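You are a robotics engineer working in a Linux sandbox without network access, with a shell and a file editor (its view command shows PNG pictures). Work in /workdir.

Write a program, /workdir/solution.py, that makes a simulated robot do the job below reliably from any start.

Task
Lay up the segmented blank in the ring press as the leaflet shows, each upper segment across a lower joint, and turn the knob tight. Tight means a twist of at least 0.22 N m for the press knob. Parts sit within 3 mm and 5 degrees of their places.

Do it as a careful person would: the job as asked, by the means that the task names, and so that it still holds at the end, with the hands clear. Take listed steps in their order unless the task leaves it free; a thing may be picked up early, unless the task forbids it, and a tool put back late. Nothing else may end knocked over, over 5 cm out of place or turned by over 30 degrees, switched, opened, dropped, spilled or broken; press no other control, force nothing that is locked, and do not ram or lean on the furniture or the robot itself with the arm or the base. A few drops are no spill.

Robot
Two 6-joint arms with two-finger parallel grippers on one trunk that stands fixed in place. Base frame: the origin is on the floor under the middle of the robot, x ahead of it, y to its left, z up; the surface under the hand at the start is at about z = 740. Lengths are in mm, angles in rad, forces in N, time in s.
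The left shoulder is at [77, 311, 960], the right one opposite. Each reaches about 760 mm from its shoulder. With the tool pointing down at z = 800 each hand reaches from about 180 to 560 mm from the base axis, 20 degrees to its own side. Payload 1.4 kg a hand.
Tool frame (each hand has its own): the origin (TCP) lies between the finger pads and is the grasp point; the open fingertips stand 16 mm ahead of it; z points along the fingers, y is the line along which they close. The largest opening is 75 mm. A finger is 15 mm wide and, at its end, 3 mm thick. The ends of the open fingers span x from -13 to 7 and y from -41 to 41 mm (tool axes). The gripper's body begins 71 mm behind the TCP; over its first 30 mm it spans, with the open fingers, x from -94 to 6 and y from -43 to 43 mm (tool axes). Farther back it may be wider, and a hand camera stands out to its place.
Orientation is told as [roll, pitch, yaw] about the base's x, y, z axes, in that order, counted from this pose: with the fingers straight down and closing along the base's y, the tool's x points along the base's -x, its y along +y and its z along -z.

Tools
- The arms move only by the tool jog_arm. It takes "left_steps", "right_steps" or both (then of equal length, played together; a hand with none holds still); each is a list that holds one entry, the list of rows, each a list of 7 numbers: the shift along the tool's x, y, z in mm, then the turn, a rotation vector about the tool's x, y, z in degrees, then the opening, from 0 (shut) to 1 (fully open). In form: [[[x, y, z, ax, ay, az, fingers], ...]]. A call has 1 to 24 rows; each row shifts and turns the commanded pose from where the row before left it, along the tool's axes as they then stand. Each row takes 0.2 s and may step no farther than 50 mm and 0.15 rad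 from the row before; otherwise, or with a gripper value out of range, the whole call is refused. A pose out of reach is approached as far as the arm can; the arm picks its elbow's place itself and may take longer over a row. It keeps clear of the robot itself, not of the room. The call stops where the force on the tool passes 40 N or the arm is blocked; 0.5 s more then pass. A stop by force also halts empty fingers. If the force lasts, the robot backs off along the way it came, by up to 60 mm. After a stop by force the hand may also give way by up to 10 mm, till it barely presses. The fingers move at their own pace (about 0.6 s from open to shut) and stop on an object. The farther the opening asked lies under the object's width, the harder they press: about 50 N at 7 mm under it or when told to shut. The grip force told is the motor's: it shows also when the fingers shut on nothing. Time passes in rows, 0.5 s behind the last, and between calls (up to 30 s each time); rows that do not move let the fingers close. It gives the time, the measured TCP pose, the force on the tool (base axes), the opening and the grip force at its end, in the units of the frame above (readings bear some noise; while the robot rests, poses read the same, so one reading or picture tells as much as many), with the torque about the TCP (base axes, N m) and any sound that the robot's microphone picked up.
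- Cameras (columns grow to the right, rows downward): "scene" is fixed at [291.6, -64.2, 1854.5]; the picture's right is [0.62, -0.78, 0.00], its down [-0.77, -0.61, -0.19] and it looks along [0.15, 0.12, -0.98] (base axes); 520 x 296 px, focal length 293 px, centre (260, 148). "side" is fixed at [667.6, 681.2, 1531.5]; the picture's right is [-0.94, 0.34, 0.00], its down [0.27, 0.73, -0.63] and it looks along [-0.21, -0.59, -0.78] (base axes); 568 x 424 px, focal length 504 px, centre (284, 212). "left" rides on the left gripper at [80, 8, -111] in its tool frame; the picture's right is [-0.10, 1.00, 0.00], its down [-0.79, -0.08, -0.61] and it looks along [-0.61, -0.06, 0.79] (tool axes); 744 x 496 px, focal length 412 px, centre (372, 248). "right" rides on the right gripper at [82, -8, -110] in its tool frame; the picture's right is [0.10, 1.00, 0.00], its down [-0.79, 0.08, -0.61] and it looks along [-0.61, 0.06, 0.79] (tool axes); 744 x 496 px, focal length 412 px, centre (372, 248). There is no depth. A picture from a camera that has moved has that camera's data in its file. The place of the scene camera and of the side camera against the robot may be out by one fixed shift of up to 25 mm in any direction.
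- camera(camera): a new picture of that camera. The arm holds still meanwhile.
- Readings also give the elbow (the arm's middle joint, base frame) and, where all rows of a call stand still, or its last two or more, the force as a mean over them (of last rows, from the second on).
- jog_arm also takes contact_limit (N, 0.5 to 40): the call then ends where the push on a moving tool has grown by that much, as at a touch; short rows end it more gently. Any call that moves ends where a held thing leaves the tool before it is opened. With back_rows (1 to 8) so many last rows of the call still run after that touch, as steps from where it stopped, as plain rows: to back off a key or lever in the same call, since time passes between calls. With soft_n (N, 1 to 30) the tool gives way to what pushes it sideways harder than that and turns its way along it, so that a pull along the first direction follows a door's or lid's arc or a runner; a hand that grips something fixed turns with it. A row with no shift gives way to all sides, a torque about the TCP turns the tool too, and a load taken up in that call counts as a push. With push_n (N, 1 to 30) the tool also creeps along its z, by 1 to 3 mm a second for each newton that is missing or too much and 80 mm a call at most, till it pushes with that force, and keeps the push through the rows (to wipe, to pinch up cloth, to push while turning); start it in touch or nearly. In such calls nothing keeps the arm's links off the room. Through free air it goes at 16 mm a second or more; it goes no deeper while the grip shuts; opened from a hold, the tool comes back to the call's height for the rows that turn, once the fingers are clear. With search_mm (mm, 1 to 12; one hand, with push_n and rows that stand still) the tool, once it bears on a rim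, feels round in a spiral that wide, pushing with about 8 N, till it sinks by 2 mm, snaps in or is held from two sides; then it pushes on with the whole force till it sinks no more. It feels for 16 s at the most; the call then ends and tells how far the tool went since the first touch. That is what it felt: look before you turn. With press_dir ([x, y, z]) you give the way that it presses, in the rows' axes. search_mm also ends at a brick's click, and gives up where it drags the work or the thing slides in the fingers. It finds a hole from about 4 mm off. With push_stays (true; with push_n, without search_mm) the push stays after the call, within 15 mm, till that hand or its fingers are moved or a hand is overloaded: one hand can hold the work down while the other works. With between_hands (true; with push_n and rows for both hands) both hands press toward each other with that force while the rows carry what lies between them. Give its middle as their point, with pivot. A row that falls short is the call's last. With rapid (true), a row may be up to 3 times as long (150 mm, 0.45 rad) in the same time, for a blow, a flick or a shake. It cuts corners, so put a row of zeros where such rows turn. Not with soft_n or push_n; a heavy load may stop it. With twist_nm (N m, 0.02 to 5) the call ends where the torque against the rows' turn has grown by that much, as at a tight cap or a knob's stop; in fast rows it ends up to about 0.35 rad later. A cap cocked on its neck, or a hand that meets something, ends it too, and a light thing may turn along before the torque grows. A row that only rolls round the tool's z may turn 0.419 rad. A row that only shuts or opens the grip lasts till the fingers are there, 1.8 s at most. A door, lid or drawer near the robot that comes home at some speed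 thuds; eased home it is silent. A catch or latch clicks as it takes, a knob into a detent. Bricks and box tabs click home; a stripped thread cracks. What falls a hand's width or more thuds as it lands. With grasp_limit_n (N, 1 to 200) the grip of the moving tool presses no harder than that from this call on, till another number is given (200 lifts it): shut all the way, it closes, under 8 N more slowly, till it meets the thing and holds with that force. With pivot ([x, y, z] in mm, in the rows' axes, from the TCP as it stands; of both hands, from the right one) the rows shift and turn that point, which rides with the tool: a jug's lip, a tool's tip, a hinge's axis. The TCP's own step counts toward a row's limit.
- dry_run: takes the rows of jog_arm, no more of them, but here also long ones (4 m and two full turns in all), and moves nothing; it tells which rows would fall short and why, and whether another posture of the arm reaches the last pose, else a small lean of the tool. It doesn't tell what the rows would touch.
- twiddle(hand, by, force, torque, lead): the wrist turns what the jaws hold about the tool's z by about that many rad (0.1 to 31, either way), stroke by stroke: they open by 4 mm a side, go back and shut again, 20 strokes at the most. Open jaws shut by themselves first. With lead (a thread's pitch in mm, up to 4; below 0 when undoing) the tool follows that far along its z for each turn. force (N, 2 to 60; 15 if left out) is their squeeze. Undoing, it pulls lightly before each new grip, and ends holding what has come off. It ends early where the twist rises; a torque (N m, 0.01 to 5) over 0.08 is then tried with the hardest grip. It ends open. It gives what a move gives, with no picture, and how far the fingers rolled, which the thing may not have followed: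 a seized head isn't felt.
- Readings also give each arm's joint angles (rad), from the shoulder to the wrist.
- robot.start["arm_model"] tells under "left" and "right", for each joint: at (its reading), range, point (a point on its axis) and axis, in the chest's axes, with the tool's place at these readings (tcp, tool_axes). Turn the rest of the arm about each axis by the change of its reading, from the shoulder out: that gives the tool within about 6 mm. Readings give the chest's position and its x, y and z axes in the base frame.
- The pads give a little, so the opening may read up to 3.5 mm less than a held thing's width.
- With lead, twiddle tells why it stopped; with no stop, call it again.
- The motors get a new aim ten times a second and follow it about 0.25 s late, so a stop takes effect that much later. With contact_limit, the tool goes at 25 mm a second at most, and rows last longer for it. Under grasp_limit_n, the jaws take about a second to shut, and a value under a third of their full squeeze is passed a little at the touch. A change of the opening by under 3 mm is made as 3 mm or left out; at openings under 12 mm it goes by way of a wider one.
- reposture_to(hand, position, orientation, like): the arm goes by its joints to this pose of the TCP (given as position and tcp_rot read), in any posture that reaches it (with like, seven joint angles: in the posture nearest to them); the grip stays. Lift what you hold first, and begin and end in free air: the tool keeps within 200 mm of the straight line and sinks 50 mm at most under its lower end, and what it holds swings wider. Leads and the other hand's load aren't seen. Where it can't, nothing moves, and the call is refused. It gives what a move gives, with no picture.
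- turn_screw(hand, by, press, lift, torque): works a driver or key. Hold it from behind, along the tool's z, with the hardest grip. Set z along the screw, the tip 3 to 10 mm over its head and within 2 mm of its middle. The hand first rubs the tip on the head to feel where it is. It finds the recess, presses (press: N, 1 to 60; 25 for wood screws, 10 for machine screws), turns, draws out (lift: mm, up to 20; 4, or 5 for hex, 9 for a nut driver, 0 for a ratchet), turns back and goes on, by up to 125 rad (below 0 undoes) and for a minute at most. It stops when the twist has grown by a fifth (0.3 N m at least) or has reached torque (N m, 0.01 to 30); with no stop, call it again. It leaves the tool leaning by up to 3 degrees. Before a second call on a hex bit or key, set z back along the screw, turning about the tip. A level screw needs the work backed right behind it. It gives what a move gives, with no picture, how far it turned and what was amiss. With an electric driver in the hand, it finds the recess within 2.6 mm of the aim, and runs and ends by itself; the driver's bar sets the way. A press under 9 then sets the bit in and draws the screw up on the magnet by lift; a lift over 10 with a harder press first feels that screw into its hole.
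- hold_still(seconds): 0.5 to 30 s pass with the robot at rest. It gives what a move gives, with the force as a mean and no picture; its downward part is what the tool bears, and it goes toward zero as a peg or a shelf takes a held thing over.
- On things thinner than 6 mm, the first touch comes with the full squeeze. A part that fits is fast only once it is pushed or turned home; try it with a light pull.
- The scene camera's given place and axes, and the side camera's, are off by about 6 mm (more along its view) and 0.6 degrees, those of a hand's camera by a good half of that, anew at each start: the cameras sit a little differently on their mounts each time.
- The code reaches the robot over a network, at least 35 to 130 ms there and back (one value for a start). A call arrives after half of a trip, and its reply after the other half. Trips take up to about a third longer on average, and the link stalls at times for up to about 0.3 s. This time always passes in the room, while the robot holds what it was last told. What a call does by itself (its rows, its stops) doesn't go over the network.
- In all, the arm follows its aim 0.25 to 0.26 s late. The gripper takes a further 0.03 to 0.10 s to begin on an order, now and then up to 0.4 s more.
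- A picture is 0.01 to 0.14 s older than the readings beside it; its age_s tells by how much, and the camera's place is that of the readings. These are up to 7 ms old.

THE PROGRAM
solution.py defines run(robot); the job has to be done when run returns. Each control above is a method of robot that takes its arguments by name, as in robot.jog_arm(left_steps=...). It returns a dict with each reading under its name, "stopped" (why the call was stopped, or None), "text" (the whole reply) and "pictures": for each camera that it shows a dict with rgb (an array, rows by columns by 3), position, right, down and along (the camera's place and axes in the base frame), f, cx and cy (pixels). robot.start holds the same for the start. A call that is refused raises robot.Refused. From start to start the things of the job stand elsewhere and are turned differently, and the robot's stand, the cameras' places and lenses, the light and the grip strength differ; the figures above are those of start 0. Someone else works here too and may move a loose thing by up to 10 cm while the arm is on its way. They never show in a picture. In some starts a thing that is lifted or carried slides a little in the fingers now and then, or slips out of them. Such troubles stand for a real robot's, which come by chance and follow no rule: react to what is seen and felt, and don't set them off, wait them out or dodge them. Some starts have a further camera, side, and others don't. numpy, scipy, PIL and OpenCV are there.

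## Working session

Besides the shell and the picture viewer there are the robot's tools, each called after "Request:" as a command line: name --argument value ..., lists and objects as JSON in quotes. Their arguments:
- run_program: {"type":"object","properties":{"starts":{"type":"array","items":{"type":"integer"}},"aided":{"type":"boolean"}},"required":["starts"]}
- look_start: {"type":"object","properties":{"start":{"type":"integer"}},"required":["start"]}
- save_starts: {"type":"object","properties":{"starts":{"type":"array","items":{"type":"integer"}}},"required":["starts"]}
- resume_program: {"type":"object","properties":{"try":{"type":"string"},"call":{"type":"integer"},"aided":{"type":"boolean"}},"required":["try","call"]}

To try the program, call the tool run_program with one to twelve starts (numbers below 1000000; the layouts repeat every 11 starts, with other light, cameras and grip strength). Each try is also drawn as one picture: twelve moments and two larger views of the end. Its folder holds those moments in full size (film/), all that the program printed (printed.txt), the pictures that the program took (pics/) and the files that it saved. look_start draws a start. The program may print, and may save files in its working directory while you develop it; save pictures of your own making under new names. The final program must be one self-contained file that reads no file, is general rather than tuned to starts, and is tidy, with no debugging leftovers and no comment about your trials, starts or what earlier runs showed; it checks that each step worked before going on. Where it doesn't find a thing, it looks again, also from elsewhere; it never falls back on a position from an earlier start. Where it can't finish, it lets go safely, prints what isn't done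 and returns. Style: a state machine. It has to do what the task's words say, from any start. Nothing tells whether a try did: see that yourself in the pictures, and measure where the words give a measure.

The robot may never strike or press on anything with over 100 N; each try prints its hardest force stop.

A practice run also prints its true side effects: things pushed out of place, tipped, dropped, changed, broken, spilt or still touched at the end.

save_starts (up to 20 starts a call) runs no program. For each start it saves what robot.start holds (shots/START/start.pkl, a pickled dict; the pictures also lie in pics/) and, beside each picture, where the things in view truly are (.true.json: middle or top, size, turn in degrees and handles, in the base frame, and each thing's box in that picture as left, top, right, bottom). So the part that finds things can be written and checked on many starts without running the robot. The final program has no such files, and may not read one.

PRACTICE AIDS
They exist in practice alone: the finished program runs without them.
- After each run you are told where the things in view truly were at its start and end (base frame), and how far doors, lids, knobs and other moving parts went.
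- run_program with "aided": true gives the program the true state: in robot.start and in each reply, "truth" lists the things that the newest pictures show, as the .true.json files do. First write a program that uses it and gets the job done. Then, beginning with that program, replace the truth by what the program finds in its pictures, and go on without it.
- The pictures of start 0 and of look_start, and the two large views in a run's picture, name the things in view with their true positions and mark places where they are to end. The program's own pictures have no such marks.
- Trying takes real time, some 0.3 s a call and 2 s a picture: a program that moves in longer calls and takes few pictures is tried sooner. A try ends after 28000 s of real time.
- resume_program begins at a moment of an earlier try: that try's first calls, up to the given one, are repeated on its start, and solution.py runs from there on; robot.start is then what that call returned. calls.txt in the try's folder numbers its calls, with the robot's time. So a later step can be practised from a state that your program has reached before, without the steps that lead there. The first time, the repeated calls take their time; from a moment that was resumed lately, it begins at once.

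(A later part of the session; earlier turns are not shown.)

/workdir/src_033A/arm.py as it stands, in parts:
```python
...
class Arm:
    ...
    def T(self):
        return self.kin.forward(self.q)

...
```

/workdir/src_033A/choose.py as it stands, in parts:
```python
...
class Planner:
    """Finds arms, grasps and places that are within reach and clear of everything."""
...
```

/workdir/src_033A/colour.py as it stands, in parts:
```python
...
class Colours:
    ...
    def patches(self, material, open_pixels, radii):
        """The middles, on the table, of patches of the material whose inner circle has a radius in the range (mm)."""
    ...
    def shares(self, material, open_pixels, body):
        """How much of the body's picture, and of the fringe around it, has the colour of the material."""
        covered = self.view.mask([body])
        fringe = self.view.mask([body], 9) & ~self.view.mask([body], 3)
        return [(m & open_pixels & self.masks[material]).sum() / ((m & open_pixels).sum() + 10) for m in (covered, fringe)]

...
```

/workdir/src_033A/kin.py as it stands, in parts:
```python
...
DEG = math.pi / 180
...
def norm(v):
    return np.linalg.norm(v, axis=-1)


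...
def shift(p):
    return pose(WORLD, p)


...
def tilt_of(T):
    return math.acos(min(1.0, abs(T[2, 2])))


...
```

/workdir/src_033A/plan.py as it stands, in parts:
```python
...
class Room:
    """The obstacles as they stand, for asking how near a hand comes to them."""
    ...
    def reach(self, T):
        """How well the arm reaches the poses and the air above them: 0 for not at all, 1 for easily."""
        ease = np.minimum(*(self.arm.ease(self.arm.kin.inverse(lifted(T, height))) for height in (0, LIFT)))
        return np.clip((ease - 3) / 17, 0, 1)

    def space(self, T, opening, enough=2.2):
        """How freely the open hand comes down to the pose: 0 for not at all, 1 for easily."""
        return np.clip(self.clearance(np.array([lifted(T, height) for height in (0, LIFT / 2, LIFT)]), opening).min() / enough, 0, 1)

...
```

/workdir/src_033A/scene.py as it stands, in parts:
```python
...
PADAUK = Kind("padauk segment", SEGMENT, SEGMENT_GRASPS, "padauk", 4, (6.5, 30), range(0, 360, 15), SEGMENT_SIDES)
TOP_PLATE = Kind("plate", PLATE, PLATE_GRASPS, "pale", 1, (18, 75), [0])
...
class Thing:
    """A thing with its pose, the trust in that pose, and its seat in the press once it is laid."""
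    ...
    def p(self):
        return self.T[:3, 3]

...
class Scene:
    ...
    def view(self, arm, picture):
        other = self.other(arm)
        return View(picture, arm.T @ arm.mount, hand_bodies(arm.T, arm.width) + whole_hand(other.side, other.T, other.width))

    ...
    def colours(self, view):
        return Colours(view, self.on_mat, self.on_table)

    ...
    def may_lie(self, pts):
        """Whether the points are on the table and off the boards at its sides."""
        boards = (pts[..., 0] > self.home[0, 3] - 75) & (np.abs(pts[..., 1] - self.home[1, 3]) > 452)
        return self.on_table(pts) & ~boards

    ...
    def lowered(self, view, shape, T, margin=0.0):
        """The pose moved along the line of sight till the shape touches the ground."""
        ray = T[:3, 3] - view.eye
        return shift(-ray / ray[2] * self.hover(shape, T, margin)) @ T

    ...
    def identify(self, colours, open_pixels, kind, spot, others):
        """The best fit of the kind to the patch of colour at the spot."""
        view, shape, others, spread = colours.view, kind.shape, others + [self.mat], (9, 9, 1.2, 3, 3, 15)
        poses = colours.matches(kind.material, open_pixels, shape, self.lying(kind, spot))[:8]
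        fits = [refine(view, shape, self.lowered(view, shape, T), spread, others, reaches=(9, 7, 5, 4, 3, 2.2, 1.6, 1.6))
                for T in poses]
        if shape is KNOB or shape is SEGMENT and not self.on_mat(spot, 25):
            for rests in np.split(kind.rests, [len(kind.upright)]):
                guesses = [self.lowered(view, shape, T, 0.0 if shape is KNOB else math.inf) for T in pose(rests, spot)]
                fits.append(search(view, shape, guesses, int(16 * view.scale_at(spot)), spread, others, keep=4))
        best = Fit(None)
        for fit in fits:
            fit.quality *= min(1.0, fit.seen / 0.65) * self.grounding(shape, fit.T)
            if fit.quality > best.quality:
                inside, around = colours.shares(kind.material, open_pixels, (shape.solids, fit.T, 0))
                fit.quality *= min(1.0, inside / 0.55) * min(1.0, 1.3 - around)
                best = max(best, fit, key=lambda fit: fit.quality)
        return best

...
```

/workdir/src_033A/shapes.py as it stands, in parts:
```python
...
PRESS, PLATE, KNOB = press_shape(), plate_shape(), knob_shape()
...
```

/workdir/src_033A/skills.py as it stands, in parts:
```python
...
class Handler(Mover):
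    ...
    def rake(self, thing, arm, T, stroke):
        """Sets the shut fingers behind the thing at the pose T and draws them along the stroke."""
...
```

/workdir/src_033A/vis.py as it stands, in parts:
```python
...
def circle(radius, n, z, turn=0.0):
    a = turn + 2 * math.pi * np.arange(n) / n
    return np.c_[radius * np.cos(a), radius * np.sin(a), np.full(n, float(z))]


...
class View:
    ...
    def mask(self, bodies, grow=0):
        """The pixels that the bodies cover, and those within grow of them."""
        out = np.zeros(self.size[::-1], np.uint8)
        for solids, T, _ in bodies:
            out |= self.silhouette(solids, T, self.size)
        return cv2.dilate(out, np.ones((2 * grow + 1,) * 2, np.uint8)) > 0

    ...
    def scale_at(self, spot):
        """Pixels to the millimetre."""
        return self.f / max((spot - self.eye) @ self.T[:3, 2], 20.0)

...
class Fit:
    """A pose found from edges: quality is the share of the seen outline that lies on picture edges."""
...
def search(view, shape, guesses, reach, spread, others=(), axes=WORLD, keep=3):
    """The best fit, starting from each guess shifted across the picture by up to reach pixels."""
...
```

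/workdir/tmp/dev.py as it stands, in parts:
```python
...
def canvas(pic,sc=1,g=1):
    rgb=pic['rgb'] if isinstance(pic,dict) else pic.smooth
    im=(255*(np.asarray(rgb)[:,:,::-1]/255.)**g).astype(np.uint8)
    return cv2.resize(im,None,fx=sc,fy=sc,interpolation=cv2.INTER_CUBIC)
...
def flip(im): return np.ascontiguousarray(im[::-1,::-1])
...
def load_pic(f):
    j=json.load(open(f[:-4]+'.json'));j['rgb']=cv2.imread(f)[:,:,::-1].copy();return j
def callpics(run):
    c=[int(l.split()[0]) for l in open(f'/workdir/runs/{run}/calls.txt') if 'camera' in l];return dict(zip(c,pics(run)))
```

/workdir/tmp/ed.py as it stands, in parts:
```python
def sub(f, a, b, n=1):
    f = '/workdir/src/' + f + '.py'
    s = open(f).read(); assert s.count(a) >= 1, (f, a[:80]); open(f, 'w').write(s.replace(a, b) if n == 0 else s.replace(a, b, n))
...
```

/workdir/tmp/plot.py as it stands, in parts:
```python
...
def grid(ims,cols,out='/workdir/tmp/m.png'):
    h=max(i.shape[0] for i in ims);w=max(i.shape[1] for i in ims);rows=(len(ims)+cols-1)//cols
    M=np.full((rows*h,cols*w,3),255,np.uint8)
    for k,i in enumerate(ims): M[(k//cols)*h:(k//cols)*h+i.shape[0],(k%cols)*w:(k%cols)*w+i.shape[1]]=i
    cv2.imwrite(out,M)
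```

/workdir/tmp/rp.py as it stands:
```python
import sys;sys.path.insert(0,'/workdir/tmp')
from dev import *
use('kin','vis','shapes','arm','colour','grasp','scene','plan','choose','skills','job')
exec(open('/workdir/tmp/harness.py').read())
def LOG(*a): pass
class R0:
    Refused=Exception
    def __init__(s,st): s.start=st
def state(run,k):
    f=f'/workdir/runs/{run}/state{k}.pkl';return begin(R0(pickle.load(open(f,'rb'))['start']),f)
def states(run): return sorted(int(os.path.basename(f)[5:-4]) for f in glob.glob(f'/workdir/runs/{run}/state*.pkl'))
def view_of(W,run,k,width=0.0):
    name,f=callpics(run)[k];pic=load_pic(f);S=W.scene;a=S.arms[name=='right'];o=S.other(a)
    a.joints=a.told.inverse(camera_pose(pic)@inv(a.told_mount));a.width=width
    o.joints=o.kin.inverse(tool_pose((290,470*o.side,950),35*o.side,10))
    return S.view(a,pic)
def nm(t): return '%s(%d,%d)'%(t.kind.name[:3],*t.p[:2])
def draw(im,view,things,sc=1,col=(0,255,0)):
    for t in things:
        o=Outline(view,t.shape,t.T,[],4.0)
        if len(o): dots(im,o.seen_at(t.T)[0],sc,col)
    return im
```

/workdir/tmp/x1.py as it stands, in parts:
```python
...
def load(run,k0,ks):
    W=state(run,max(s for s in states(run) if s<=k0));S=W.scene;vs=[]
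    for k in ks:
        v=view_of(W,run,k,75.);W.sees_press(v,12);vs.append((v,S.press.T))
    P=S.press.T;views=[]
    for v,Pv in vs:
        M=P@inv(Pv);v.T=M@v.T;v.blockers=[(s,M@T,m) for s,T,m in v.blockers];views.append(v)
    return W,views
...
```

View /workdir/tmp/m.png

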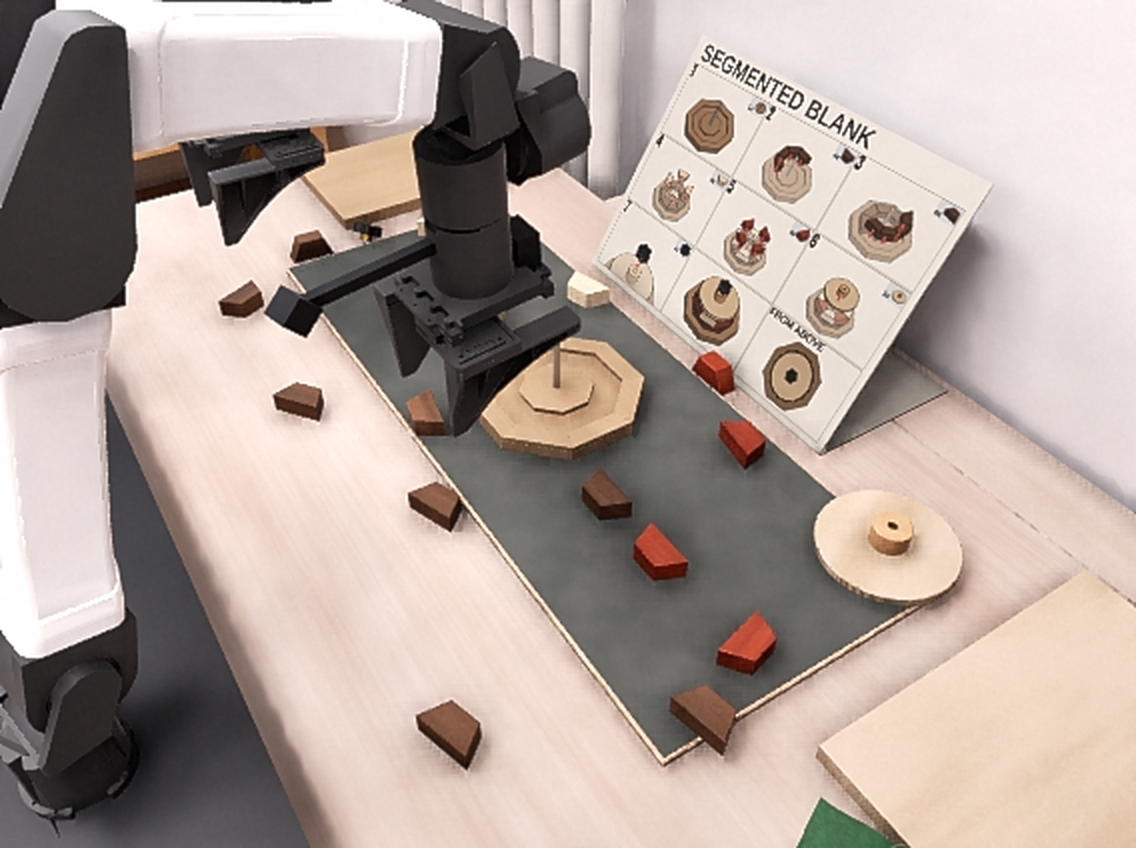

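```bash
cd /workdir && python3 - <<'E'
import json,numpy as np
d=json.load(open('shots/8/pics/000_scene.true.json'))
print(d.keys())
for t in d['things'] if 'things' in d else []:
    if 'segment' not in t['name']: print(str(t)[:220])
c=json.load(open('shots/8/pics/000_side.json'));print(c)
def hit(u,v,z):
    r=np.array(c['along'])+np.array(c['right'])*(u/2-c['cx'])/c['f']+np.array(c['down'])*(v/2-c['cy'])/c['f'];p=np.array(c['position']);return (p+r*(z-p[2])/r[2]).round()
print('leaflet',hit(597,262,740),hit(822,451,740),'padauk top',hit(711,358,768),'mat',hit(667,760,749),hit(292,271,749),hit(831,494,749),'rod',hit(557,386,766))
E
cat > tmp/z1.py <<'E'
from rp import *
for run,k in (('033_start41',103),('033_start52',145),('033_start52',191)):
    ks=states(run);k=min(ks,key=lambda x:abs(x-k))
    W=state(run,k);S=W.scene;P=Planner(S)
    t=max([t for t in S.things if t.kind is PADAUK],key=lambda t:t.p[0])
    print(run,k,t.p,'home',S.home[:3,3],'base',S.arms[1].kin.base,S.arms[1].errors,[nm(o) for o in S.things if o is not t and norm(o.p-t.p)<150])
    print(t.T[:3,:3].round(2))
    pulls,g=P.pulls(t);o=np.argsort(-g)
    print([(tuple(pulls[i][:2].round().astype(int)),round(g[i],2)) for i in o[:14]])
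    for i in o:
        gg=np.zeros(len(g));gg[i]=1;P.pulls=lambda th:(pulls,gg)
        r=P.rake(t)
        if r: print('  ',pulls[i][:2].round(),round(g[i],2),(r[1][:3,3].round(),round(tilt_of(r[1])/DEG),round(float(Room(S,r[0]).reach(r[1])),2),round(float(Room(S,r[0]).space(r[1],0.,4.)),2)))
E
cd tmp && time python3 z1.py 2>&1 | sed 's/np.int64//g; s/np.float64//g' | cut -c1-330
```

```text
dict_keys(['time_s', 'things'])
{'name': 'ring press', 'centre': [570.0, -50.0, 796.0], 'size': [176.0, 176.0, 94.0], 'yaw': -90.0, 'tilt': 0, 'foot_top_z': [749.0, 843.0], 'box': [270, 147, 321, 197]}
{'position': [147.0, -715.9, 1440.6], 'right': [0.8446, -0.5355, 0.0], 'down': [-0.3615, -0.5702, -0.7377], 'along': [0.395, 0.6231, -0.6751], 'f': 491.8, 'cx': 284.0, 'cy': 212.0, 'age_s': 0.086}
leaflet [754. 172. 740.] [ 755. -243.  740.] padauk top [730. -89. 768.] mat [ 413. -437.  749.] [411. 348. 749.] [ 713. -298.  749.] rod [564. -37. 766.]
033_start41 103 [743.1 -95.2 754. ] home [578.5 -44.1 749. ] base [  52.6 -300.   960.2] [-0.   0.6 -1.2 -2.8  1.5 -3.   0.7 -7.4 -0.   0.2] ['pad(696,-213)']
[[-0.  0. -1.]
 [ 1.  0. -0.]
 [ 0. -1. -0.]]
[(((-69), (-29)), (0.31)), (((-75), (0)), (0.3)), (((-69), (29)), (0.24)), (((-46), (-19)), (0.24)), (((-53), (-53)), (0.24)), (((-50), (0)), (0.23)), (((-35), (-35)), (0.21)), (((-46), (19)), (0.19)), (((-28), (-11)), (0.16)), (((-30), (0)), (0.16)), (((-19), (-46)), (0.15)), (((-53), (53)), (0.15)), (((-21), (-21)), (0.14)), (
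   [-19. -46.] 0.15 (array([751., -65., 767.]), 63, 0.05, 0.13)
   [-11. -28.] 0.11 (array([751., -65., 767.]), 63, 0.05, 0.13)
   [ -0. -75.] 0.09 (array([738., -64., 767.]), 63, 0.55, 0.81)
   [ -0. -50.] 0.07 (array([738., -61., 769.]), 58, 0.59, 1.0)
   [ -0. -30.] 0.06 (array([739., -60., 767.]), 63, 0.77, 0.81)
   [-19.  46.] 0.03 (array([ 750., -127.,  770.]), 52, 0.46, 1.0)
   [-29.  69.] 0.03 (array([ 753., -141.,  771.]), 52, 0.5, 1.0)
   [-11.  28.] 0.03 (array([ 750., -127.,  770.]), 52, 0.46, 1.0)
   [ 0. 30.] 0.02 (array([ 737., -135.,  769.]), 58, 1.0, 1.0)
   [ 11. -28.] 0.02 (array([726., -69., 769.]), 58, 0.91, 1.0)
   [ 0. 50.] 0.02 (array([ 738., -135.,  767.]), 63, 1.0, 0.81)
   [11. 28.] 0.02 (array([ 723., -135.,  769.]), 58, 0.68, 1.0)
   [ 0. 75.] 0.02 (array([ 738., -135.,  767.]), 63, 1.0, 0.81)
   [-29. -69.] 0.01 (array([751., -65., 767.]), 63, 0.05, 0.13)
   [19. 46.] 0.0 (array([ 725., -125.,  767.]), 63, 0.79, 0.81)
   [ 19. -46.] 0.0 (array([725., -67., 769.]), 58, 0.71, 1.0)
   [21. 21.] 0.0 (array([ 715., -119.,  767.]), 63, 1.0, 0.81)
   [ 35. -35.] 0.0 (array([710., -68., 769.]), 58, 0.5, 1.0)
   [35. 35.] 0.0 (array([ 711., -122.,  767.]), 63, 0.76, 0.81)
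   [30.  0.] 0.0 (array([707., -95., 769.]), 58, 0.59, 1.0)
   [ 21. -21.] 0.0 (array([712., -75., 771.]), 52, 0.85, 0.88)
   [ 28. -11.] 0.0 (array([710., -84., 769.]), 58, 0.55, 1.0)
   [28. 11.] 0.0 (array([ 711., -106.,  769.]), 58, 0.63, 1.0)
   [29. 69.] 0.0 (array([ 724., -134.,  767.]), 63, 0.78, 0.81)
   [ 29. -69.] 0.0 (array([723., -68., 771.]), 52, 0.61, 1.0)
033_start52 145 [ 737.8 -110.5  754.1] home [577.9 -43.7 749. ] base [  52.1 -299.7  960.1] [ 0.   0.4 -0.9 -3.   1.5 -2.9  0.8 -7.9  0.3  0.1] ['pad(695,-212)']
[[ 0.1  0.  -1. ]
 [ 1.  -0.   0.1]
 [-0.  -1.  -0. ]]
[(((-69), (-29)), (0.31)), (((-75), (0)), (0.3)), (((-69), (29)), (0.25)), (((-46), (-19)), (0.24)), (((-50), (0)), (0.23)), (((-35), (-35)), (0.21)), (((-46), (19)), (0.19)), (((-28), (-11)), (0.16)), (((-30), (0)), (0.16)), (((-53), (53)), (0.15)), (((-19), (-46)), (0.15)), (((-21), (-21)), (0.14)), (((-28), (11)), (0.13)), ((
   [-69.  29.] 0.25 (array([ 750., -126.,  772.]), 58, 0.15, 0.12)
   [-35. -35.] 0.21 (array([759., -87., 769.]), 58, 0.08, 0.0)
   [-46.  19.] 0.19 (array([ 750., -126.,  772.]), 58, 0.15, 0.12)
   [-53.  53.] 0.15 (array([ 750., -137.,  772.]), 58, 0.24, 1.0)
   [-19. -46.] 0.15 (array([747., -77., 768.]), 63, 0.38, 0.72)
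   [-21. -21.] 0.14 (array([759., -87., 769.]), 58, 0.08, 0.0)
   [-28.  11.] 0.13 (array([ 750., -126.,  772.]), 58, 0.15, 0.12)
   [-35.  35.] 0.12 (array([ 750., -137.,  772.]), 58, 0.24, 1.0)
   [-11. -28.] 0.1 (array([747., -77., 768.]), 63, 0.38, 0.72)
   [-21.  21.] 0.09 (array([ 750., -137.,  772.]), 58, 0.24, 1.0)
   [ -0. -75.] 0.08 (array([730., -82., 771.]), 52, 0.54, 1.0)
   [ -0. -50.] 0.07 (array([732., -81., 768.]), 63, 0.83, 0.91)
   [ -0. -30.] 0.05 (array([732., -81., 768.]), 63, 0.83, 0.91)
   [-19.  46.] 0.04 (array([ 740., -145.,  772.]), 58, 0.66, 1.0)
   [-29.  69.] 0.04 (array([ 740., -145.,  772.]), 58, 0.66, 1.0)
   [-11.  28.] 0.03 (array([ 740., -145.,  772.]), 58, 0.66, 1.0)
   [ 11. -28.] 0.02 (array([719., -82., 769.]), 58, 0.94, 1.0)
   [ 0. 30.] 0.02 (array([ 732., -151.,  769.]), 58, 1.0, 1.0)
   [11. 28.] 0.02 (array([ 716., -150.,  769.]), 58, 1.0, 1.0)
   [ 0. 50.] 0.02 (array([ 732., -151.,  768.]), 63, 1.0, 0.91)
   [ 0. 75.] 0.02 (array([ 732., -151.,  768.]), 63, 1.0, 0.91)
   [-29. -69.] 0.01 (array([747., -77., 768.]), 63, 0.38, 0.72)
   [ 19. -46.] 0.0 (array([719., -82., 769.]), 58, 0.94, 1.0)
   [19. 46.] 0.0 (array([ 719., -146.,  769.]), 58, 0.69, 0.86)
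   [21. 21.] 0.0 (array([ 708., -136.,  769.]), 58, 1.0, 1.0)
   [ 21. -21.] 0.0 (array([709., -98., 772.]), 58, 1.0, 0.98)
   [ 35. -35.] 0.0 (array([709., -87., 770.]), 52, 0.42, 1.0)
   [46. 19.] 0.0 (array([ 704., -121.,  769.]), 58, 0.64, 1.0)
   [35. 35.] 0.0 (array([ 703., -138.,  769.]), 58, 0.7, 1.0)
   [30.  0.] 0.0 (array([ 701., -112.,  769.]), 58, 1.0, 1.0)
   [28. 11.] 0.0 (array([ 704., -124.,  769.]), 58, 1.0, 1.0)
   [ 28. -11.] 0.0 (array([ 705., -105.,  772.]), 58, 1.0, 1.0)
   [ 46. -19.] 0.0 (array([706., -99., 769.]), 58, 0.56, 1.0)
   [29. 69.] 0.0 (array([ 719., -146.,  769.]), 58, 0.69, 0.86)
   [ 29. -69.] 0.0 (array([714., -83., 772.]), 58, 0.78, 1.0)
033_start52 191 [ 746.7 -100.4  754. ] home [577.9 -43.7 749. ] base [  52.1 -299.7  960.1] [ 0.   0.4 -0.9 -3.   1.5 -2.9  0.8 -7.9  0.3  0.1] ['pad(695,-211)']
[[-0.   0.1 -1. ]
 [ 1.   0.  -0. ]
 [ 0.  -1.  -0.1]]
[(((-69), (-29)), (0.31)), (((-75), (0)), (0.3)), (((-69), (29)), (0.24)), (((-46), (-19)), (0.24)), (((-50), (0)), (0.23)), (((-35), (-35)), (0.21)), (((-46), (19)), (0.19)), (((-28), (-11)), (0.16)), (((-30), (0)), (0.16)), (((-19), (-46)), (0.15)), (((-53), (53)), (0.15)), (((-21), (-21)), (0.14)), (((-28), (11)), (0.13)), ((
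   [ -0. -75.] 0.08 (array([741., -70., 769.]), 58, 0.23, 1.0)
   [ -0. -50.] 0.07 (array([741., -70., 768.]), 63, 0.49, 0.83)
   [ -0. -30.] 0.05 (array([742., -65., 768.]), 63, 0.72, 0.83)
   [-19.  46.] 0.03 (array([ 753., -132.,  770.]), 52, 0.36, 1.0)
   [-29.  69.] 0.03 (array([ 753., -132.,  770.]), 52, 0.36, 1.0)
   [-11.  28.] 0.03 (array([ 753., -132.,  770.]), 52, 0.36, 1.0)
   [ 0. 30.] 0.02 (array([ 741., -140.,  768.]), 63, 1.0, 0.83)
   [ 0. 50.] 0.02 (array([ 741., -140.,  768.]), 63, 1.0, 0.83)
   [ 0. 75.] 0.02 (array([ 741., -140.,  768.]), 63, 1.0, 0.83)
   [ 11. -28.] 0.0 (array([729., -74., 769.]), 58, 0.91, 1.0)
   [11. 28.] 0.0 (array([ 727., -140.,  769.]), 58, 0.68, 1.0)
   [21. 21.] 0.0 (array([ 719., -127.,  769.]), 58, 0.74, 1.0)
   [30.  0.] 0.0 (array([ 711., -100.,  769.]), 58, 0.59, 1.0)
   [ 21. -21.] 0.0 (array([714., -77., 769.]), 58, 0.91, 0.83)
   [ 35. -35.] 0.0 (array([718., -77., 769.]), 58, 0.52, 0.78)
   [ 19. -46.] 0.0 (array([729., -72., 768.]), 63, 0.83, 0.83)
   [19. 46.] 0.0 (array([ 727., -140.,  769.]), 58, 0.68, 1.0)
   [35. 35.] 0.0 (array([ 718., -123.,  768.]), 63, 0.76, 0.44)
   [ 28. -11.] 0.0 (array([715., -93., 769.]), 58, 0.86, 0.95)
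   [28. 11.] 0.0 (array([ 715., -115.,  769.]), 58, 0.78, 1.0)
   [ 29. -69.] 0.0 (array([726., -73., 771.]), 52, 0.55, 1.0)
real	0m16.051s
user	0m16.148s
sys	0m0.054s
```

```bash
cd /workdir && cat tmp/k7.py | head -20; grep -E "^\[(15[0-9]|16[0-2]) " runs/033_start41/log.txt | cut -c1-140; python3 - <<'E'
import sys;sys.path.insert(0,'/workdir/tmp')
from rp import *
for run in ('033_start41','033_start52'):
    c=callpics(run);print(run,[k for k in c if 148<k<175])
    last=None
    for k in states(run):
        W=state(run,k);p=[t.p.round().tolist() for t in W.scene.things if t.kind is TOP_PLATE]
        if p!=last: print('  ',k,p)
        last=p
E
```

```text
from rp import *
import sys
run=sys.argv[1];ims=[];cp=callpics(run)
for k in map(int,sys.argv[2].split(',')):
    k=min(cp,key=lambda c:abs(c-k));im=flip(canvas(load_pic(cp[k][1]),1,.8))[170:496,90:654];cv2.putText(im,str(k),(4,16),0,.6,(0,255,255),2);ims.append(im)
grid(ims,3)
[150 291s] TIPPED (array([ 0.3,  8.4, -6. ]), 1)
[150 291s] STAGED wal [479. 197. 764.]
[150 291s] state choose
[150 291s] saved 150
[150 291s] state rake
[150 291s] RAKE pla [ 726. -384.  748.] 0 right [-58. -24.] 58
[154 303s] refit q0.71 s0.74 d[-0.9 -2.2 -1.2 -0.5  0.5 -6.3]
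[160 320s]   NOW 
[160 320s] state choose
[160 320s] saved 160
[160 320s] state search
[162 325s] SEARCH ['plate']
[162 325s] state choose
[162 325s] saved 162
[162 325s] state search
033_start41 [150, 154, 160, 162, 164, 167, 170, 172]
   56 [[726.0, -384.0, 748.0]]
   160 []
   270 [[702.0, -396.0, 748.0]]
033_start52 [150, 153, 156, 160, 166, 168, 170, 173]
   56 [[726.0, -380.0, 748.0]]
   166 []
   256 [[697.0, -392.0, 749.0]]
```

```bash
cd /workdir/tmp && python3 - <<'E'
from rp import *
ims=[]
for run,ks in (('033_start41',(154,160,162)),('033_start52',(160,166,168))):
    cp=callpics(run)
    for k in ks:
        im=cv2.resize(flip(canvas(load_pic(cp[k][1]),1,.8)),None,fx=.6,fy=.6,interpolation=cv2.INTER_AREA);cv2.putText(im,str(k),(4,16),0,.6,(0,255,255),2);ims.append(im)
grid(ims,3)
E
```

```text
(no output)
```

View /workdir/tmp/m.png

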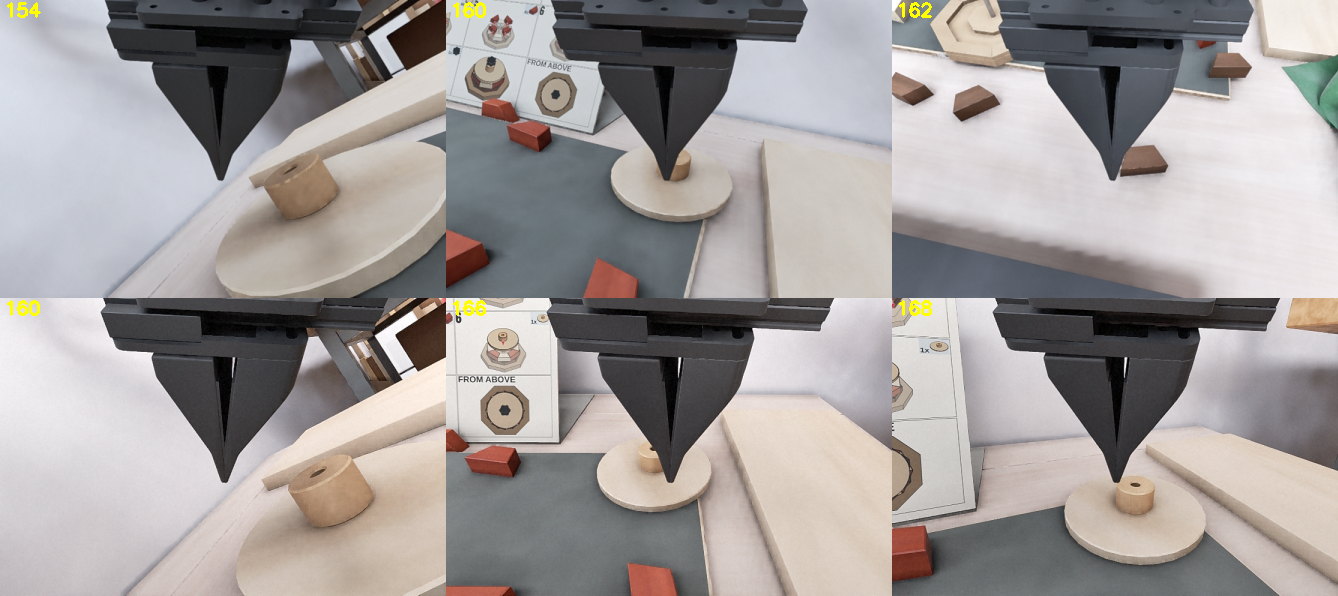

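```bash
cd /workdir && cat src/colour.py
```

```text
# --------------------------------------------------------------------------- things from colours

class Colours:
    """Which pixels of a view have the colour of each material."""
    TABLE_TONE = np.array([0.095, 0.03, 0.68])

    def __init__(self, view, on_mat, on_table):
        logs = np.log(cv2.GaussianBlur(view.smooth, (0, 0), 0.8) + 4)
        tones = np.dstack([logs[..., 0] - logs[..., 1], logs[..., 1] - logs[..., 2], logs[..., 1]])
        grid = np.mgrid[420:720:15, -460:620:15, MAT_Z:MAT_Z + 1].reshape(3, -1).T
        grid = grid[on_mat(grid, 15) & view.sees(grid)]
        if len(grid) > 30:
            mat = view.sample(tones, view.project(grid))
            mat = np.median(mat[mat[:, 2] <= np.percentile(mat[:, 2], 60)], axis=0)
        else:
            mat = np.median(tones[~view.mask(view.blockers, 6)], axis=0) - self.TABLE_TONE
        red, yellow, _ = np.moveaxis(tones - mat - self.TABLE_TONE, -1, 0)
        light = tones[..., 2] - mat[2]
        coarse = np.dstack(np.meshgrid(*(np.arange(1.5, n, 4) for n in view.size)))
        over_mat, over_table = (cv2.resize(m.astype(np.uint8), tuple(view.size.tolist())) > 0 for m in (
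            on_mat(view.on_plane(coarse, MAT_Z), 4), on_table(view.on_plane(coarse, MAT_Z + 26))))
        padauk = red - 0.5 * yellow > 0.42
        walnut = (red > 0.15) & (red - 0.8 * yellow > 0.04) & ~padauk
        pale = ((yellow - 0.5 * red > 0.035) & (light > -0.3) & (red > -0.055)) | (over_mat & (light > 0.35))
        black = (light < -0.4) & (red < 0.12) & (red > -0.2)
        self.view, self.free = view, over_table & ~view.mask(view.blockers, 6)
        self.creaminess = light - 2 * (red + yellow)
        self.masks = {"walnut": walnut, "padauk": padauk, "pale": pale & ~walnut & ~padauk, "black": black}

    def plain(self, region):
        """The pixels of a region of tan wood that are not as creamy as maple."""
        usual = np.median(self.creaminess[region]) if region.any() else 0.0
        return region & (self.creaminess < usual + 0.27)

    def patches(self, material, open_pixels, radii):
        """The middles, on the table, of patches of the material whose inner circle has a radius in the range (mm)."""
        mask = cv2.medianBlur((self.masks[material] & open_pixels).astype(np.uint8), 5)
        depth = cv2.distanceTransform(mask, cv2.DIST_L2, 5)
        v, u = np.nonzero((depth > 4) & (depth == cv2.dilate(depth, np.ones((21, 21), np.uint8))))
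        spots = []
        for radius, uv in sorted(zip(depth[v, u].tolist(), np.c_[u, v].tolist()), reverse=True):
            spot = self.view.on_plane(uv, MAT_Z + 12)
            radius /= self.view.scale_at(spot)
            if radii[0] < radius < radii[1] and norm(spot - self.view.eye) < 600:
                if all(norm(spot - other) > 2 * radii[0] for other in spots):
                    spots.append(spot)
        return spots

    def shares(self, material, open_pixels, body):
        """How much of the body's picture, and of the fringe around it, has the colour of the material."""
        covered = self.view.mask([body])
        fringe = self.view.mask([body], 9) & ~self.view.mask([body], 3)
        return [(m & open_pixels & self.masks[material]).sum() / ((m & open_pixels).sum() + 10) for m in (covered, fringe)]

    def matches(self, material, open_pixels, shape, guesses):
        """The guesses, each slid to where its silhouette best covers the material, the best first."""
        view, middle = self.view, apply(guesses[0], shape.middle)
        scale = min(1.0, 22 / (shape.radius * view.scale_at(middle)))
        warp = np.c_[np.eye(2) * scale, 50 - view.project(middle) * scale]
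        votes = np.where(open_pixels, np.where(self.masks[material], 1.0, -1.0), -0.2).astype(np.float32)
        votes = cv2.warpAffine(votes, warp, (101, 101), borderValue=-0.2)
        ranked = []
        for T in guesses:
            stamp = view.silhouette(shape.solids, T, (61, 61), view.project(middle) - 30 / scale, scale)
            _, score, _, at = cv2.minMaxLoc(cv2.matchTemplate(votes, stamp.astype(np.float32), cv2.TM_CCORR))
            ranked.append((score, view.slid(shape, T, (np.array(at) - 20) / scale)))
        return [T for _, T in sorted(ranked, key=lambda entry: -entry[0])]
```

```bash
cd /workdir/tmp && cat > z2.py <<'E'
from rp import *
ims=[]
for run,k0,ks in (('033_start41',160,(160,)),('033_start52',166,(166,168,170))):
    for k in ks:
        W=state(run,k0);S=W.scene;v=view_of(W,run,k);C=S.colours(v)
        bodies=S.bodies(*S.loose);op=C.free&~v.mask(bodies,4)
        sp=C.patches('pale',op,TOP_PLATE.radii)
        print(run,k,[s.round() for s in sp])
        im=canvas(load_pic(callpics(run)[k][1]),1,.8);im[C.masks['pale']&op,0]=255;im[~C.free]//=2
        for s in sp[:4]:
            f=S.identify(C,op,TOP_PLATE,s,bodies)
            if f.T is not None: print('   ',f.T[:3,3].round(),round(tilt_of(f.T)/DEG),round(f.quality,2),round(f.seen,2),C.shares('pale',op,(PLATE.solids,f.T,0)),S.may_lie(f.T[:3,3]));draw(im,v,[Thing(TOP_PLATE,f.T)])
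        ims.append(cv2.resize(flip(im),None,fx=.8,fy=.8,interpolation=cv2.INTER_AREA))
grid(ims,2)
E
python3 z2.py 2>&1 | sed 's/np.float64//g; s/array//g'| cut -c1-200
```

```text
033_start41 160 [([ 676., -441.,  761.]), ([ 659., -369.,  761.])]
    [ 693. -398.  760.] 4 0.23 0.71 [(0.8593113876933814), (0.30366922234392113)] True
    [ 708. -400.  748.] 4 0.11 0.64 [(0.9103269881276116), (0.4547038327526132)] True
033_start52 166 [([ 637., -567.,  761.]), ([ 550., -564.,  761.]), ([ 549., -516.,  761.]), ([ 638., -629.,  761.]), ([ 664., -372.,  761.]), ([ 707., -519.,  761.])]
    [ 708. -582.  740.] 1 0.01 1.0 [(0.9690710012416751), (0.975394171046345)] False
    [ 629. -591.  740.] 2 0.01 0.79 [(0.9899135446685879), (0.9863718179480586)] False
    [ 628. -585.  740.] 1 0.01 0.81 [(0.9897880674267329), (0.9857071213640923)] False
    [ 660. -577.  740.] 3 0.01 0.91 [(0.9925991384071579), (0.983152550196169)] False
033_start52 168 [([ 659., -401.,  761.]), ([ 594., -534.,  761.]), ([ 675., -354.,  761.]), ([ 635., -510.,  761.]), ([ 637., -624.,  761.]), ([ 678., -627.,  761.]), ([ 730., -621.,  761.])]
    [ 724. -419.  749.] 6 0.08 0.93 [(0.8159978880675819), (0.678590933915893)] True
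    [ 709. -613.  740.] 1 0.02 1.0 [(0.8734907190484772), (0.8918395573997234)] False
    [ 650. -392.  775.] 22 0.14 1.0 [(0.8182307252614236), (0.5556167400881057)] True
    [ 688. -597.  740.] 2 0.03 0.93 [(0.909915524165628), (0.9275773927861403)] False
033_start52 170 []
```

View /workdir/tmp/m.png

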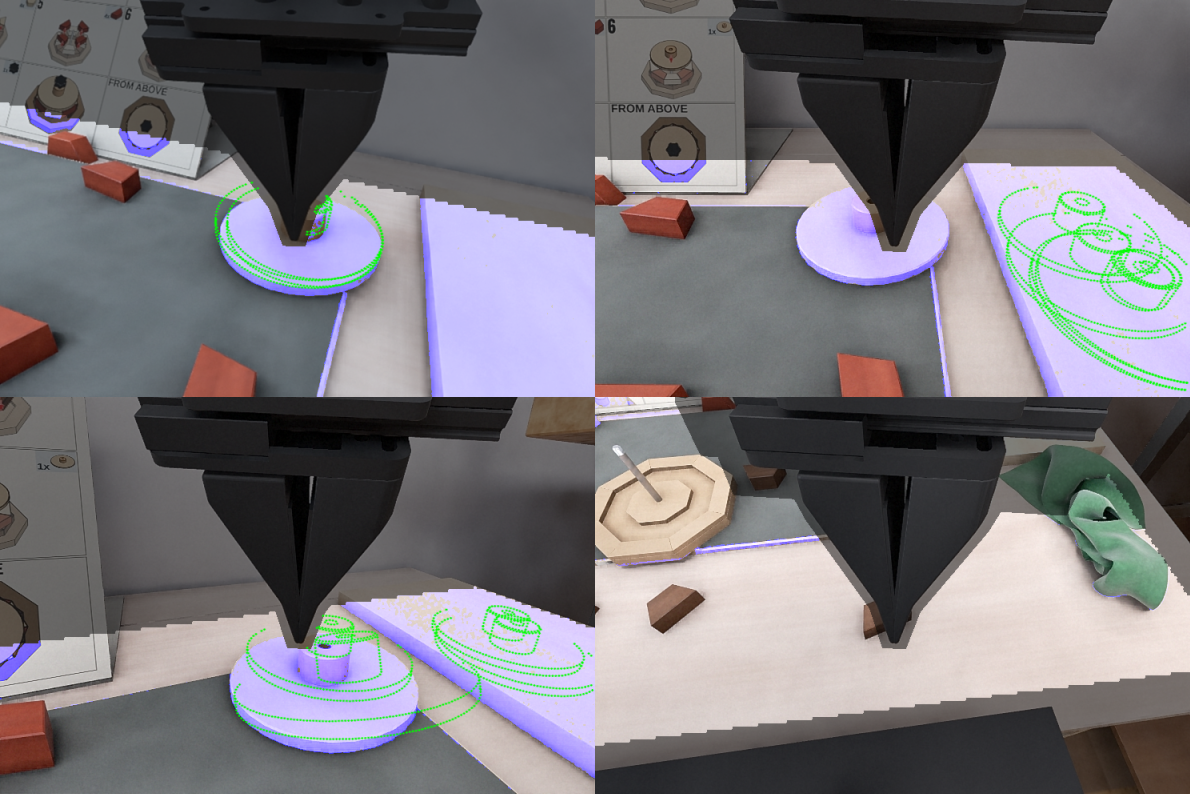

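```bash
cd /workdir && sed -n 150,294p src/vis.py; cat tmp/ed.py; cat tmp/u8.py
```

```text
        middle = apply(T, shape.middle)
        ray = unit(self.rays(self.project(middle) + offset))
        return shift(self.eye + ray * norm(middle - self.eye) - middle) @ T

    def scale_at(self, spot):
        """Pixels to the millimetre."""
        return self.f / max((spot - self.eye) @ self.T[:3, 2], 20.0)

    @staticmethod
    def sample(image, uv):
        flat = np.asarray(uv, np.float32).reshape(len(uv), -1, 2)
        got = cv2.remap(image, flat[..., 0], flat[..., 1], cv2.INTER_LINEAR, borderMode=cv2.BORDER_REPLICATE)
        return got.reshape(np.shape(uv)[:-1] + image.shape[2:])

    def edge_maps(self):
        """For each direction, how much of an edge there is across it near each pixel (0 to 1)."""
        if self.maps is None:
            shades = np.sqrt(self.smooth + 8.0) * 22.0
            gx = cv2.Sobel(shades, cv2.CV_32F, 1, 0, scale=0.125)
            gy = cv2.Sobel(shades, cv2.CV_32F, 0, 1, scale=0.125)
            mean = np.full((1, 3), 1 / 3, np.float32)
            xx, xy, yy = (cv2.transform(m, mean) for m in (gx * gx, gx * gy, gy * gy))
            self.maps = []
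            for k in range(self.BINS):
                c, s = math.cos(k * math.pi / self.BINS), math.sin(k * math.pi / self.BINS)
                across = c * c * xx + 2 * c * s * xy + s * s * yy
                g = np.sqrt(np.maximum(across - 3.0 * (xx + yy - across), 0))
                self.maps.append(cv2.dilate(g / (g + 4.0), np.ones((3, 3), np.uint8)))
        return self.maps


class Outline:
    """Points along those edges of a shape that a view can see."""

    def __init__(self, view, shape, T, others=(), step=4.0):
        C = inv(view.T) @ T
        eye = inv(C)[:3, 3]
        edges = shape.outline(eye)
        ends = apply(C, edges)
        uv = view.pixels(ends)
        length = np.where(ends[:, :, 2].min(1) > 15, np.minimum(norm(uv[:, 1] - uv[:, 0]) / step, 150), 0)
        marks = np.r_[0, np.cumsum(length)]
        at = np.arange(0.5, marks[-1])
        line = np.searchsorted(marks, at) - 1
        along = edges[line, 1] - edges[line, 0]
        pts = edges[line, 0] + along * ((at - marks[line]) / length[line])[:, None]
        keep = ~hidden(eye, pts, [(shape.solids, np.eye(4), -0.12)])
        self.possible = max(int(keep.sum()), 1)
        keep[keep] = view.sees(apply(T, pts[keep]), others)
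        self.view, self.pts, self.line, self.along = view, pts[keep], line[keep], unit(along[keep])

    def __len__(self):
        return len(self.pts)

    def seen_at(self, T):
        """Pixels, edge normals in the picture, and camera-frame points."""
        C = inv(self.view.T) @ T
        p = apply(C, self.pts)
        uv = self.view.pixels(p)
        d = unit(self.view.pixels(p + 0.1 * self.along @ C[:3, :3].T) - uv)
        return uv, np.c_[-d[:, 1], d[:, 0]], p

    def match(self, T, reach):
        """For each point the offset (px) of the likeliest picture edge within reach, and its strength (0 to 1)."""
        uv, normal, _ = self.seen_at(T)
        steps = np.arange(-math.ceil(reach) - 1.0, math.ceil(reach) + 1.25, 0.5)
        side = np.c_[normal[:, 1], -normal[:, 0]]
        spots = uv[:, None, None] + normal[:, None, None] * steps[None, :, None, None]
        spots = spots + side[:, None, None] * np.array([-1.5, 0.0, 1.5])[None, None, :, None]
        profile = self.view.sample(self.view.smooth, spots).mean(2) + 8.0
        level = profile.mean(1, keepdims=True)
        profile = 5.2 * np.sqrt(level) * (profile / level) ** 2.1  # The lens blurs light, not its code values.
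        g = np.sqrt(((profile[:, 2:] - profile[:, :-2]) ** 2).mean(2))
        a, b, c = g[:, :-2], g[:, 1:-1], g[:, 2:]
        offset = steps[2:-2] + 0.25 * np.clip((a - c) / np.minimum(a - 2 * b + c, -1e-6), -1, 1)
        strength = np.where((b >= a) & (b > c), b * b / (b * b + 10.0), 0.0)
        best = (strength * np.sqrt(b) * np.exp(-1.5 * (offset / reach) ** 2)).argmax(1)
        rows = np.arange(len(uv))
        return offset[rows, best], strength[rows, best]

    def slopes(self, T):
        """How the points move along their normals with a shift and a turn of the shape (its own axes)."""
        uv, normal, p = self.seen_at(T)
        v = self.view
        g = np.c_[normal * v.f, -((uv - v.centre) * normal).sum(1)] / p[:, 2:]
        g = g @ (v.T[:3, :3].T @ T[:3, :3])
        return np.c_[g, np.cross(self.pts, g)]

    def best_shift(self, T, reach):
        """The shift of the outline by up to reach pixels that meets the most edges, and their mean strength."""
        uv, normal, _ = self.seen_at(T)
        maps, (w, h) = self.view.edge_maps(), self.view.size
        bins = np.round(np.arctan2(normal[:, 1], normal[:, 0]) / math.pi * View.BINS).astype(int) % View.BINS
        total = np.zeros((2 * reach + 1, 2 * reach + 1), np.float32)
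        for (u, v), k in zip(np.round(uv).astype(int).tolist(), bins.tolist()):
            u0, u1, v0, v1 = max(u - reach, 0), min(u + reach + 1, w), max(v - reach, 0), min(v + reach + 1, h)
            total[v0 - v + reach:v1 - v + reach, u0 - u + reach:u1 - u + reach] += maps[k][v0:v1, u0:u1]
        v, u = np.unravel_index(total.argmax(), total.shape)
        return np.array([u - reach, v - reach]), total[v, u] / (len(uv) + 4)


class Fit:
    """A pose found from edges: quality is the share of the seen outline that lies on picture edges."""

    def __init__(self, T, quality=0.0, seen=0.0):
        self.T, self.quality, self.seen = T, quality, seen


def belief(T, spread, axes):
    """Information matrix, in the axes of T, of six standard deviations (mm, degrees) in the given axes."""
    A = np.kron(np.eye(2), axes.T @ T[:3, :3]) / (np.array(spread) * np.repeat([1.0, DEG], 3))[:, None]
    return A.T @ A


def refine(view, shape, T, spread, others=(), axes=WORLD, expected=None, reaches=(6, 4.5, 3, 2.2, 1.6, 1.6)):
    """Fits the pose T of a shape to the picture; spread tells how far from the expected pose it may lie."""
    expected = T if expected is None else expected
    prior = belief(expected, spread, axes)
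    for i, reach in enumerate(reaches):
        if i % 2 == 0:
            outlines = [o for o in (Outline(v, shape, T, others) for v in (view, *view.companions)) if len(o) > 3]
        if sum(map(len, outlines)) < 10:
            return Fit(expected)
        offset, strength = np.concatenate([o.match(T, reach) for o in outlines], 1)
        J = np.concatenate([o.slopes(T) for o in outlines])
        pull, move = difference(T, expected), np.zeros(6)
        for scale in (0.8 * reach, 0.5 * reach, 0.35 * reach):
            w = strength / (1 + ((offset - J @ move) / scale) ** 2) ** 2
            move = np.linalg.solve(J.T @ (J * w[:, None]) + prior, J.T @ (w * offset) + prior @ pull)
        T = nudged(T, move)
    quality = (strength * np.exp(-0.5 * ((offset - J @ move) / 0.7) ** 2)).sum() / (len(offset) + 3)
    return Fit(rigid(T), float(quality), len(offset) / sum(o.possible for o in outlines))


def search(view, shape, guesses, reach, spread, others=(), axes=WORLD, keep=3):
    """The best fit, starting from each guess shifted across the picture by up to reach pixels."""
    ranked = []
    for guess in guesses:
        outline = Outline(view, shape, guess, others, 7.0)
        if len(outline) >= 6:
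            offset, score = outline.best_shift(guess, reach)
            ranked.append((score, view.slid(shape, guess, offset), guess))
    ranked.sort(key=lambda entry: -entry[0])
    fits = [refine(view, shape, T, spread, others, axes, guess) for _, T, guess in ranked[:keep]]
    return max(fits, key=lambda fit: fit.quality, default=Fit(guesses[0]))
def sub(f, a, b, n=1):
    f = '/workdir/src/' + f + '.py'
    s = open(f).read(); assert s.count(a) >= 1, (f, a[:80]); open(f, 'w').write(s.replace(a, b) if n == 0 else s.replace(a, b, n))
def between(f, a, b, new):
    """replace from the start of a up to (not including) b; b None = end of file"""
    f = '/workdir/src/' + f + '.py'
    s = open(f).read(); i = s.index(a); j = len(s) if b is None else s.index(b, i + 1); open(f, 'w').write(s[:i] + new + s[j:])
from off import *
import off
for n in map(int,sys.argv[1:]):
    f=f'/workdir/tmp/scene{n}.pkl'
    if os.path.exists(f): os.remove(f)
    seen=[];old=Scene.detect
    def det(s,c):
        r=old(s,c);seen.extend((t.kind.name,t.p.copy(),t.trust+norm(t.p-c.view.eye)/2500) for t in r);return r
    Scene.detect=det;t0=time.time();S=survey(n);Scene.detect=old
    T=truth(n);pt=[t for t in T if t['name']=='ring press'][0];o=S.home[:2,3]-pt['centre'][:2]
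    def d(k,p): return min([norm(p[:2]-o-t['centre'][:2]) for t in T if t['name']==k] or [0])
    good=[q for k,p,q in seen if 'segment' in k and d(k,p)<14];bad=[(k[:3],p[:2].round(),round(q,2)) for k,p,q in seen if 'segment' in k and d(k,p)>=14]
    print(n,'%.0fs'%(time.time()-t0),[k.name for k in S.missing()],'err',np.round(sorted([d(t.kind.name,t.p) for t in S.things])[-3:],1),'q',np.round(np.percentile(good,[0,10,50]),2),'PK',[round(q,2) for k,p,q in seen if 'segment' not in k],'bad',bad,[nm(t) for t in S.things if not t.upright])
```

```bash
cd /workdir/tmp && python3 - <<'E'
from ed import *
sub('scene','''        best = Fit(None)
        for fit in fits:
            fit.quality *= min(1.0, fit.seen / 0.65)''','''        if shape is PLATE and self.may_lie(spot):
            middles = spot + np.r_[np.zeros((1, 3)), circle(26, 6, 0), circle(50, 12, 0)]
            guesses = [self.lowered(view, shape, T) for T in shift(middles)]
            fits.append(search(view, shape, guesses, int(14 * view.scale_at(spot)), (15, 15, 4, 3, 3, 15), others, keep=4))
        best = Fit(None)
        for fit in fits:
            fit.quality *= min(1.0, fit.seen / 0.65)''')
E
sed -i 's/for s in sp\[:4\]/for s in [s for s in sp if S.may_lie(s)][:4]/' z2.py; time python3 z2.py 2>&1 | sed 's/np.float64//g; s/array//g'| cut -c1-120
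```

```text
033_start41 160 [([ 676., -441.,  761.]), ([ 659., -369.,  761.])]
    [ 697. -400.  746.] 1 0.73 0.75 [(0.9724377056887635), (0.017056396148555707)] True
    [ 698. -400.  746.] 1 0.72 0.67 [(0.9729379927050241), (0.017056396148555707)] True
033_start52 166 [([ 637., -567.,  761.]), ([ 550., -564.,  761.]), ([ 549., -516.,  761.]), ([ 638., -629.,  761.]), ([ 
    [ 696. -398.  746.] 1 0.71 0.64 [(0.9840444225767906), (0.02291227012360567)] True
033_start52 168 [([ 659., -401.,  761.]), ([ 594., -534.,  761.]), ([ 675., -354.,  761.]), ([ 635., -510.,  761.]), ([ 
    [ 696. -399.  755.] 1 0.26 0.93 [(0.9057377049180327), (0.45346062052505964)] True
    [ 696. -399.  748.] 1 0.8 0.96 [(0.9841153916377579), (0.001937984496124031)] True
033_start52 170 []
real	0m1.766s
user	0m1.859s
sys	0m0.089s
```

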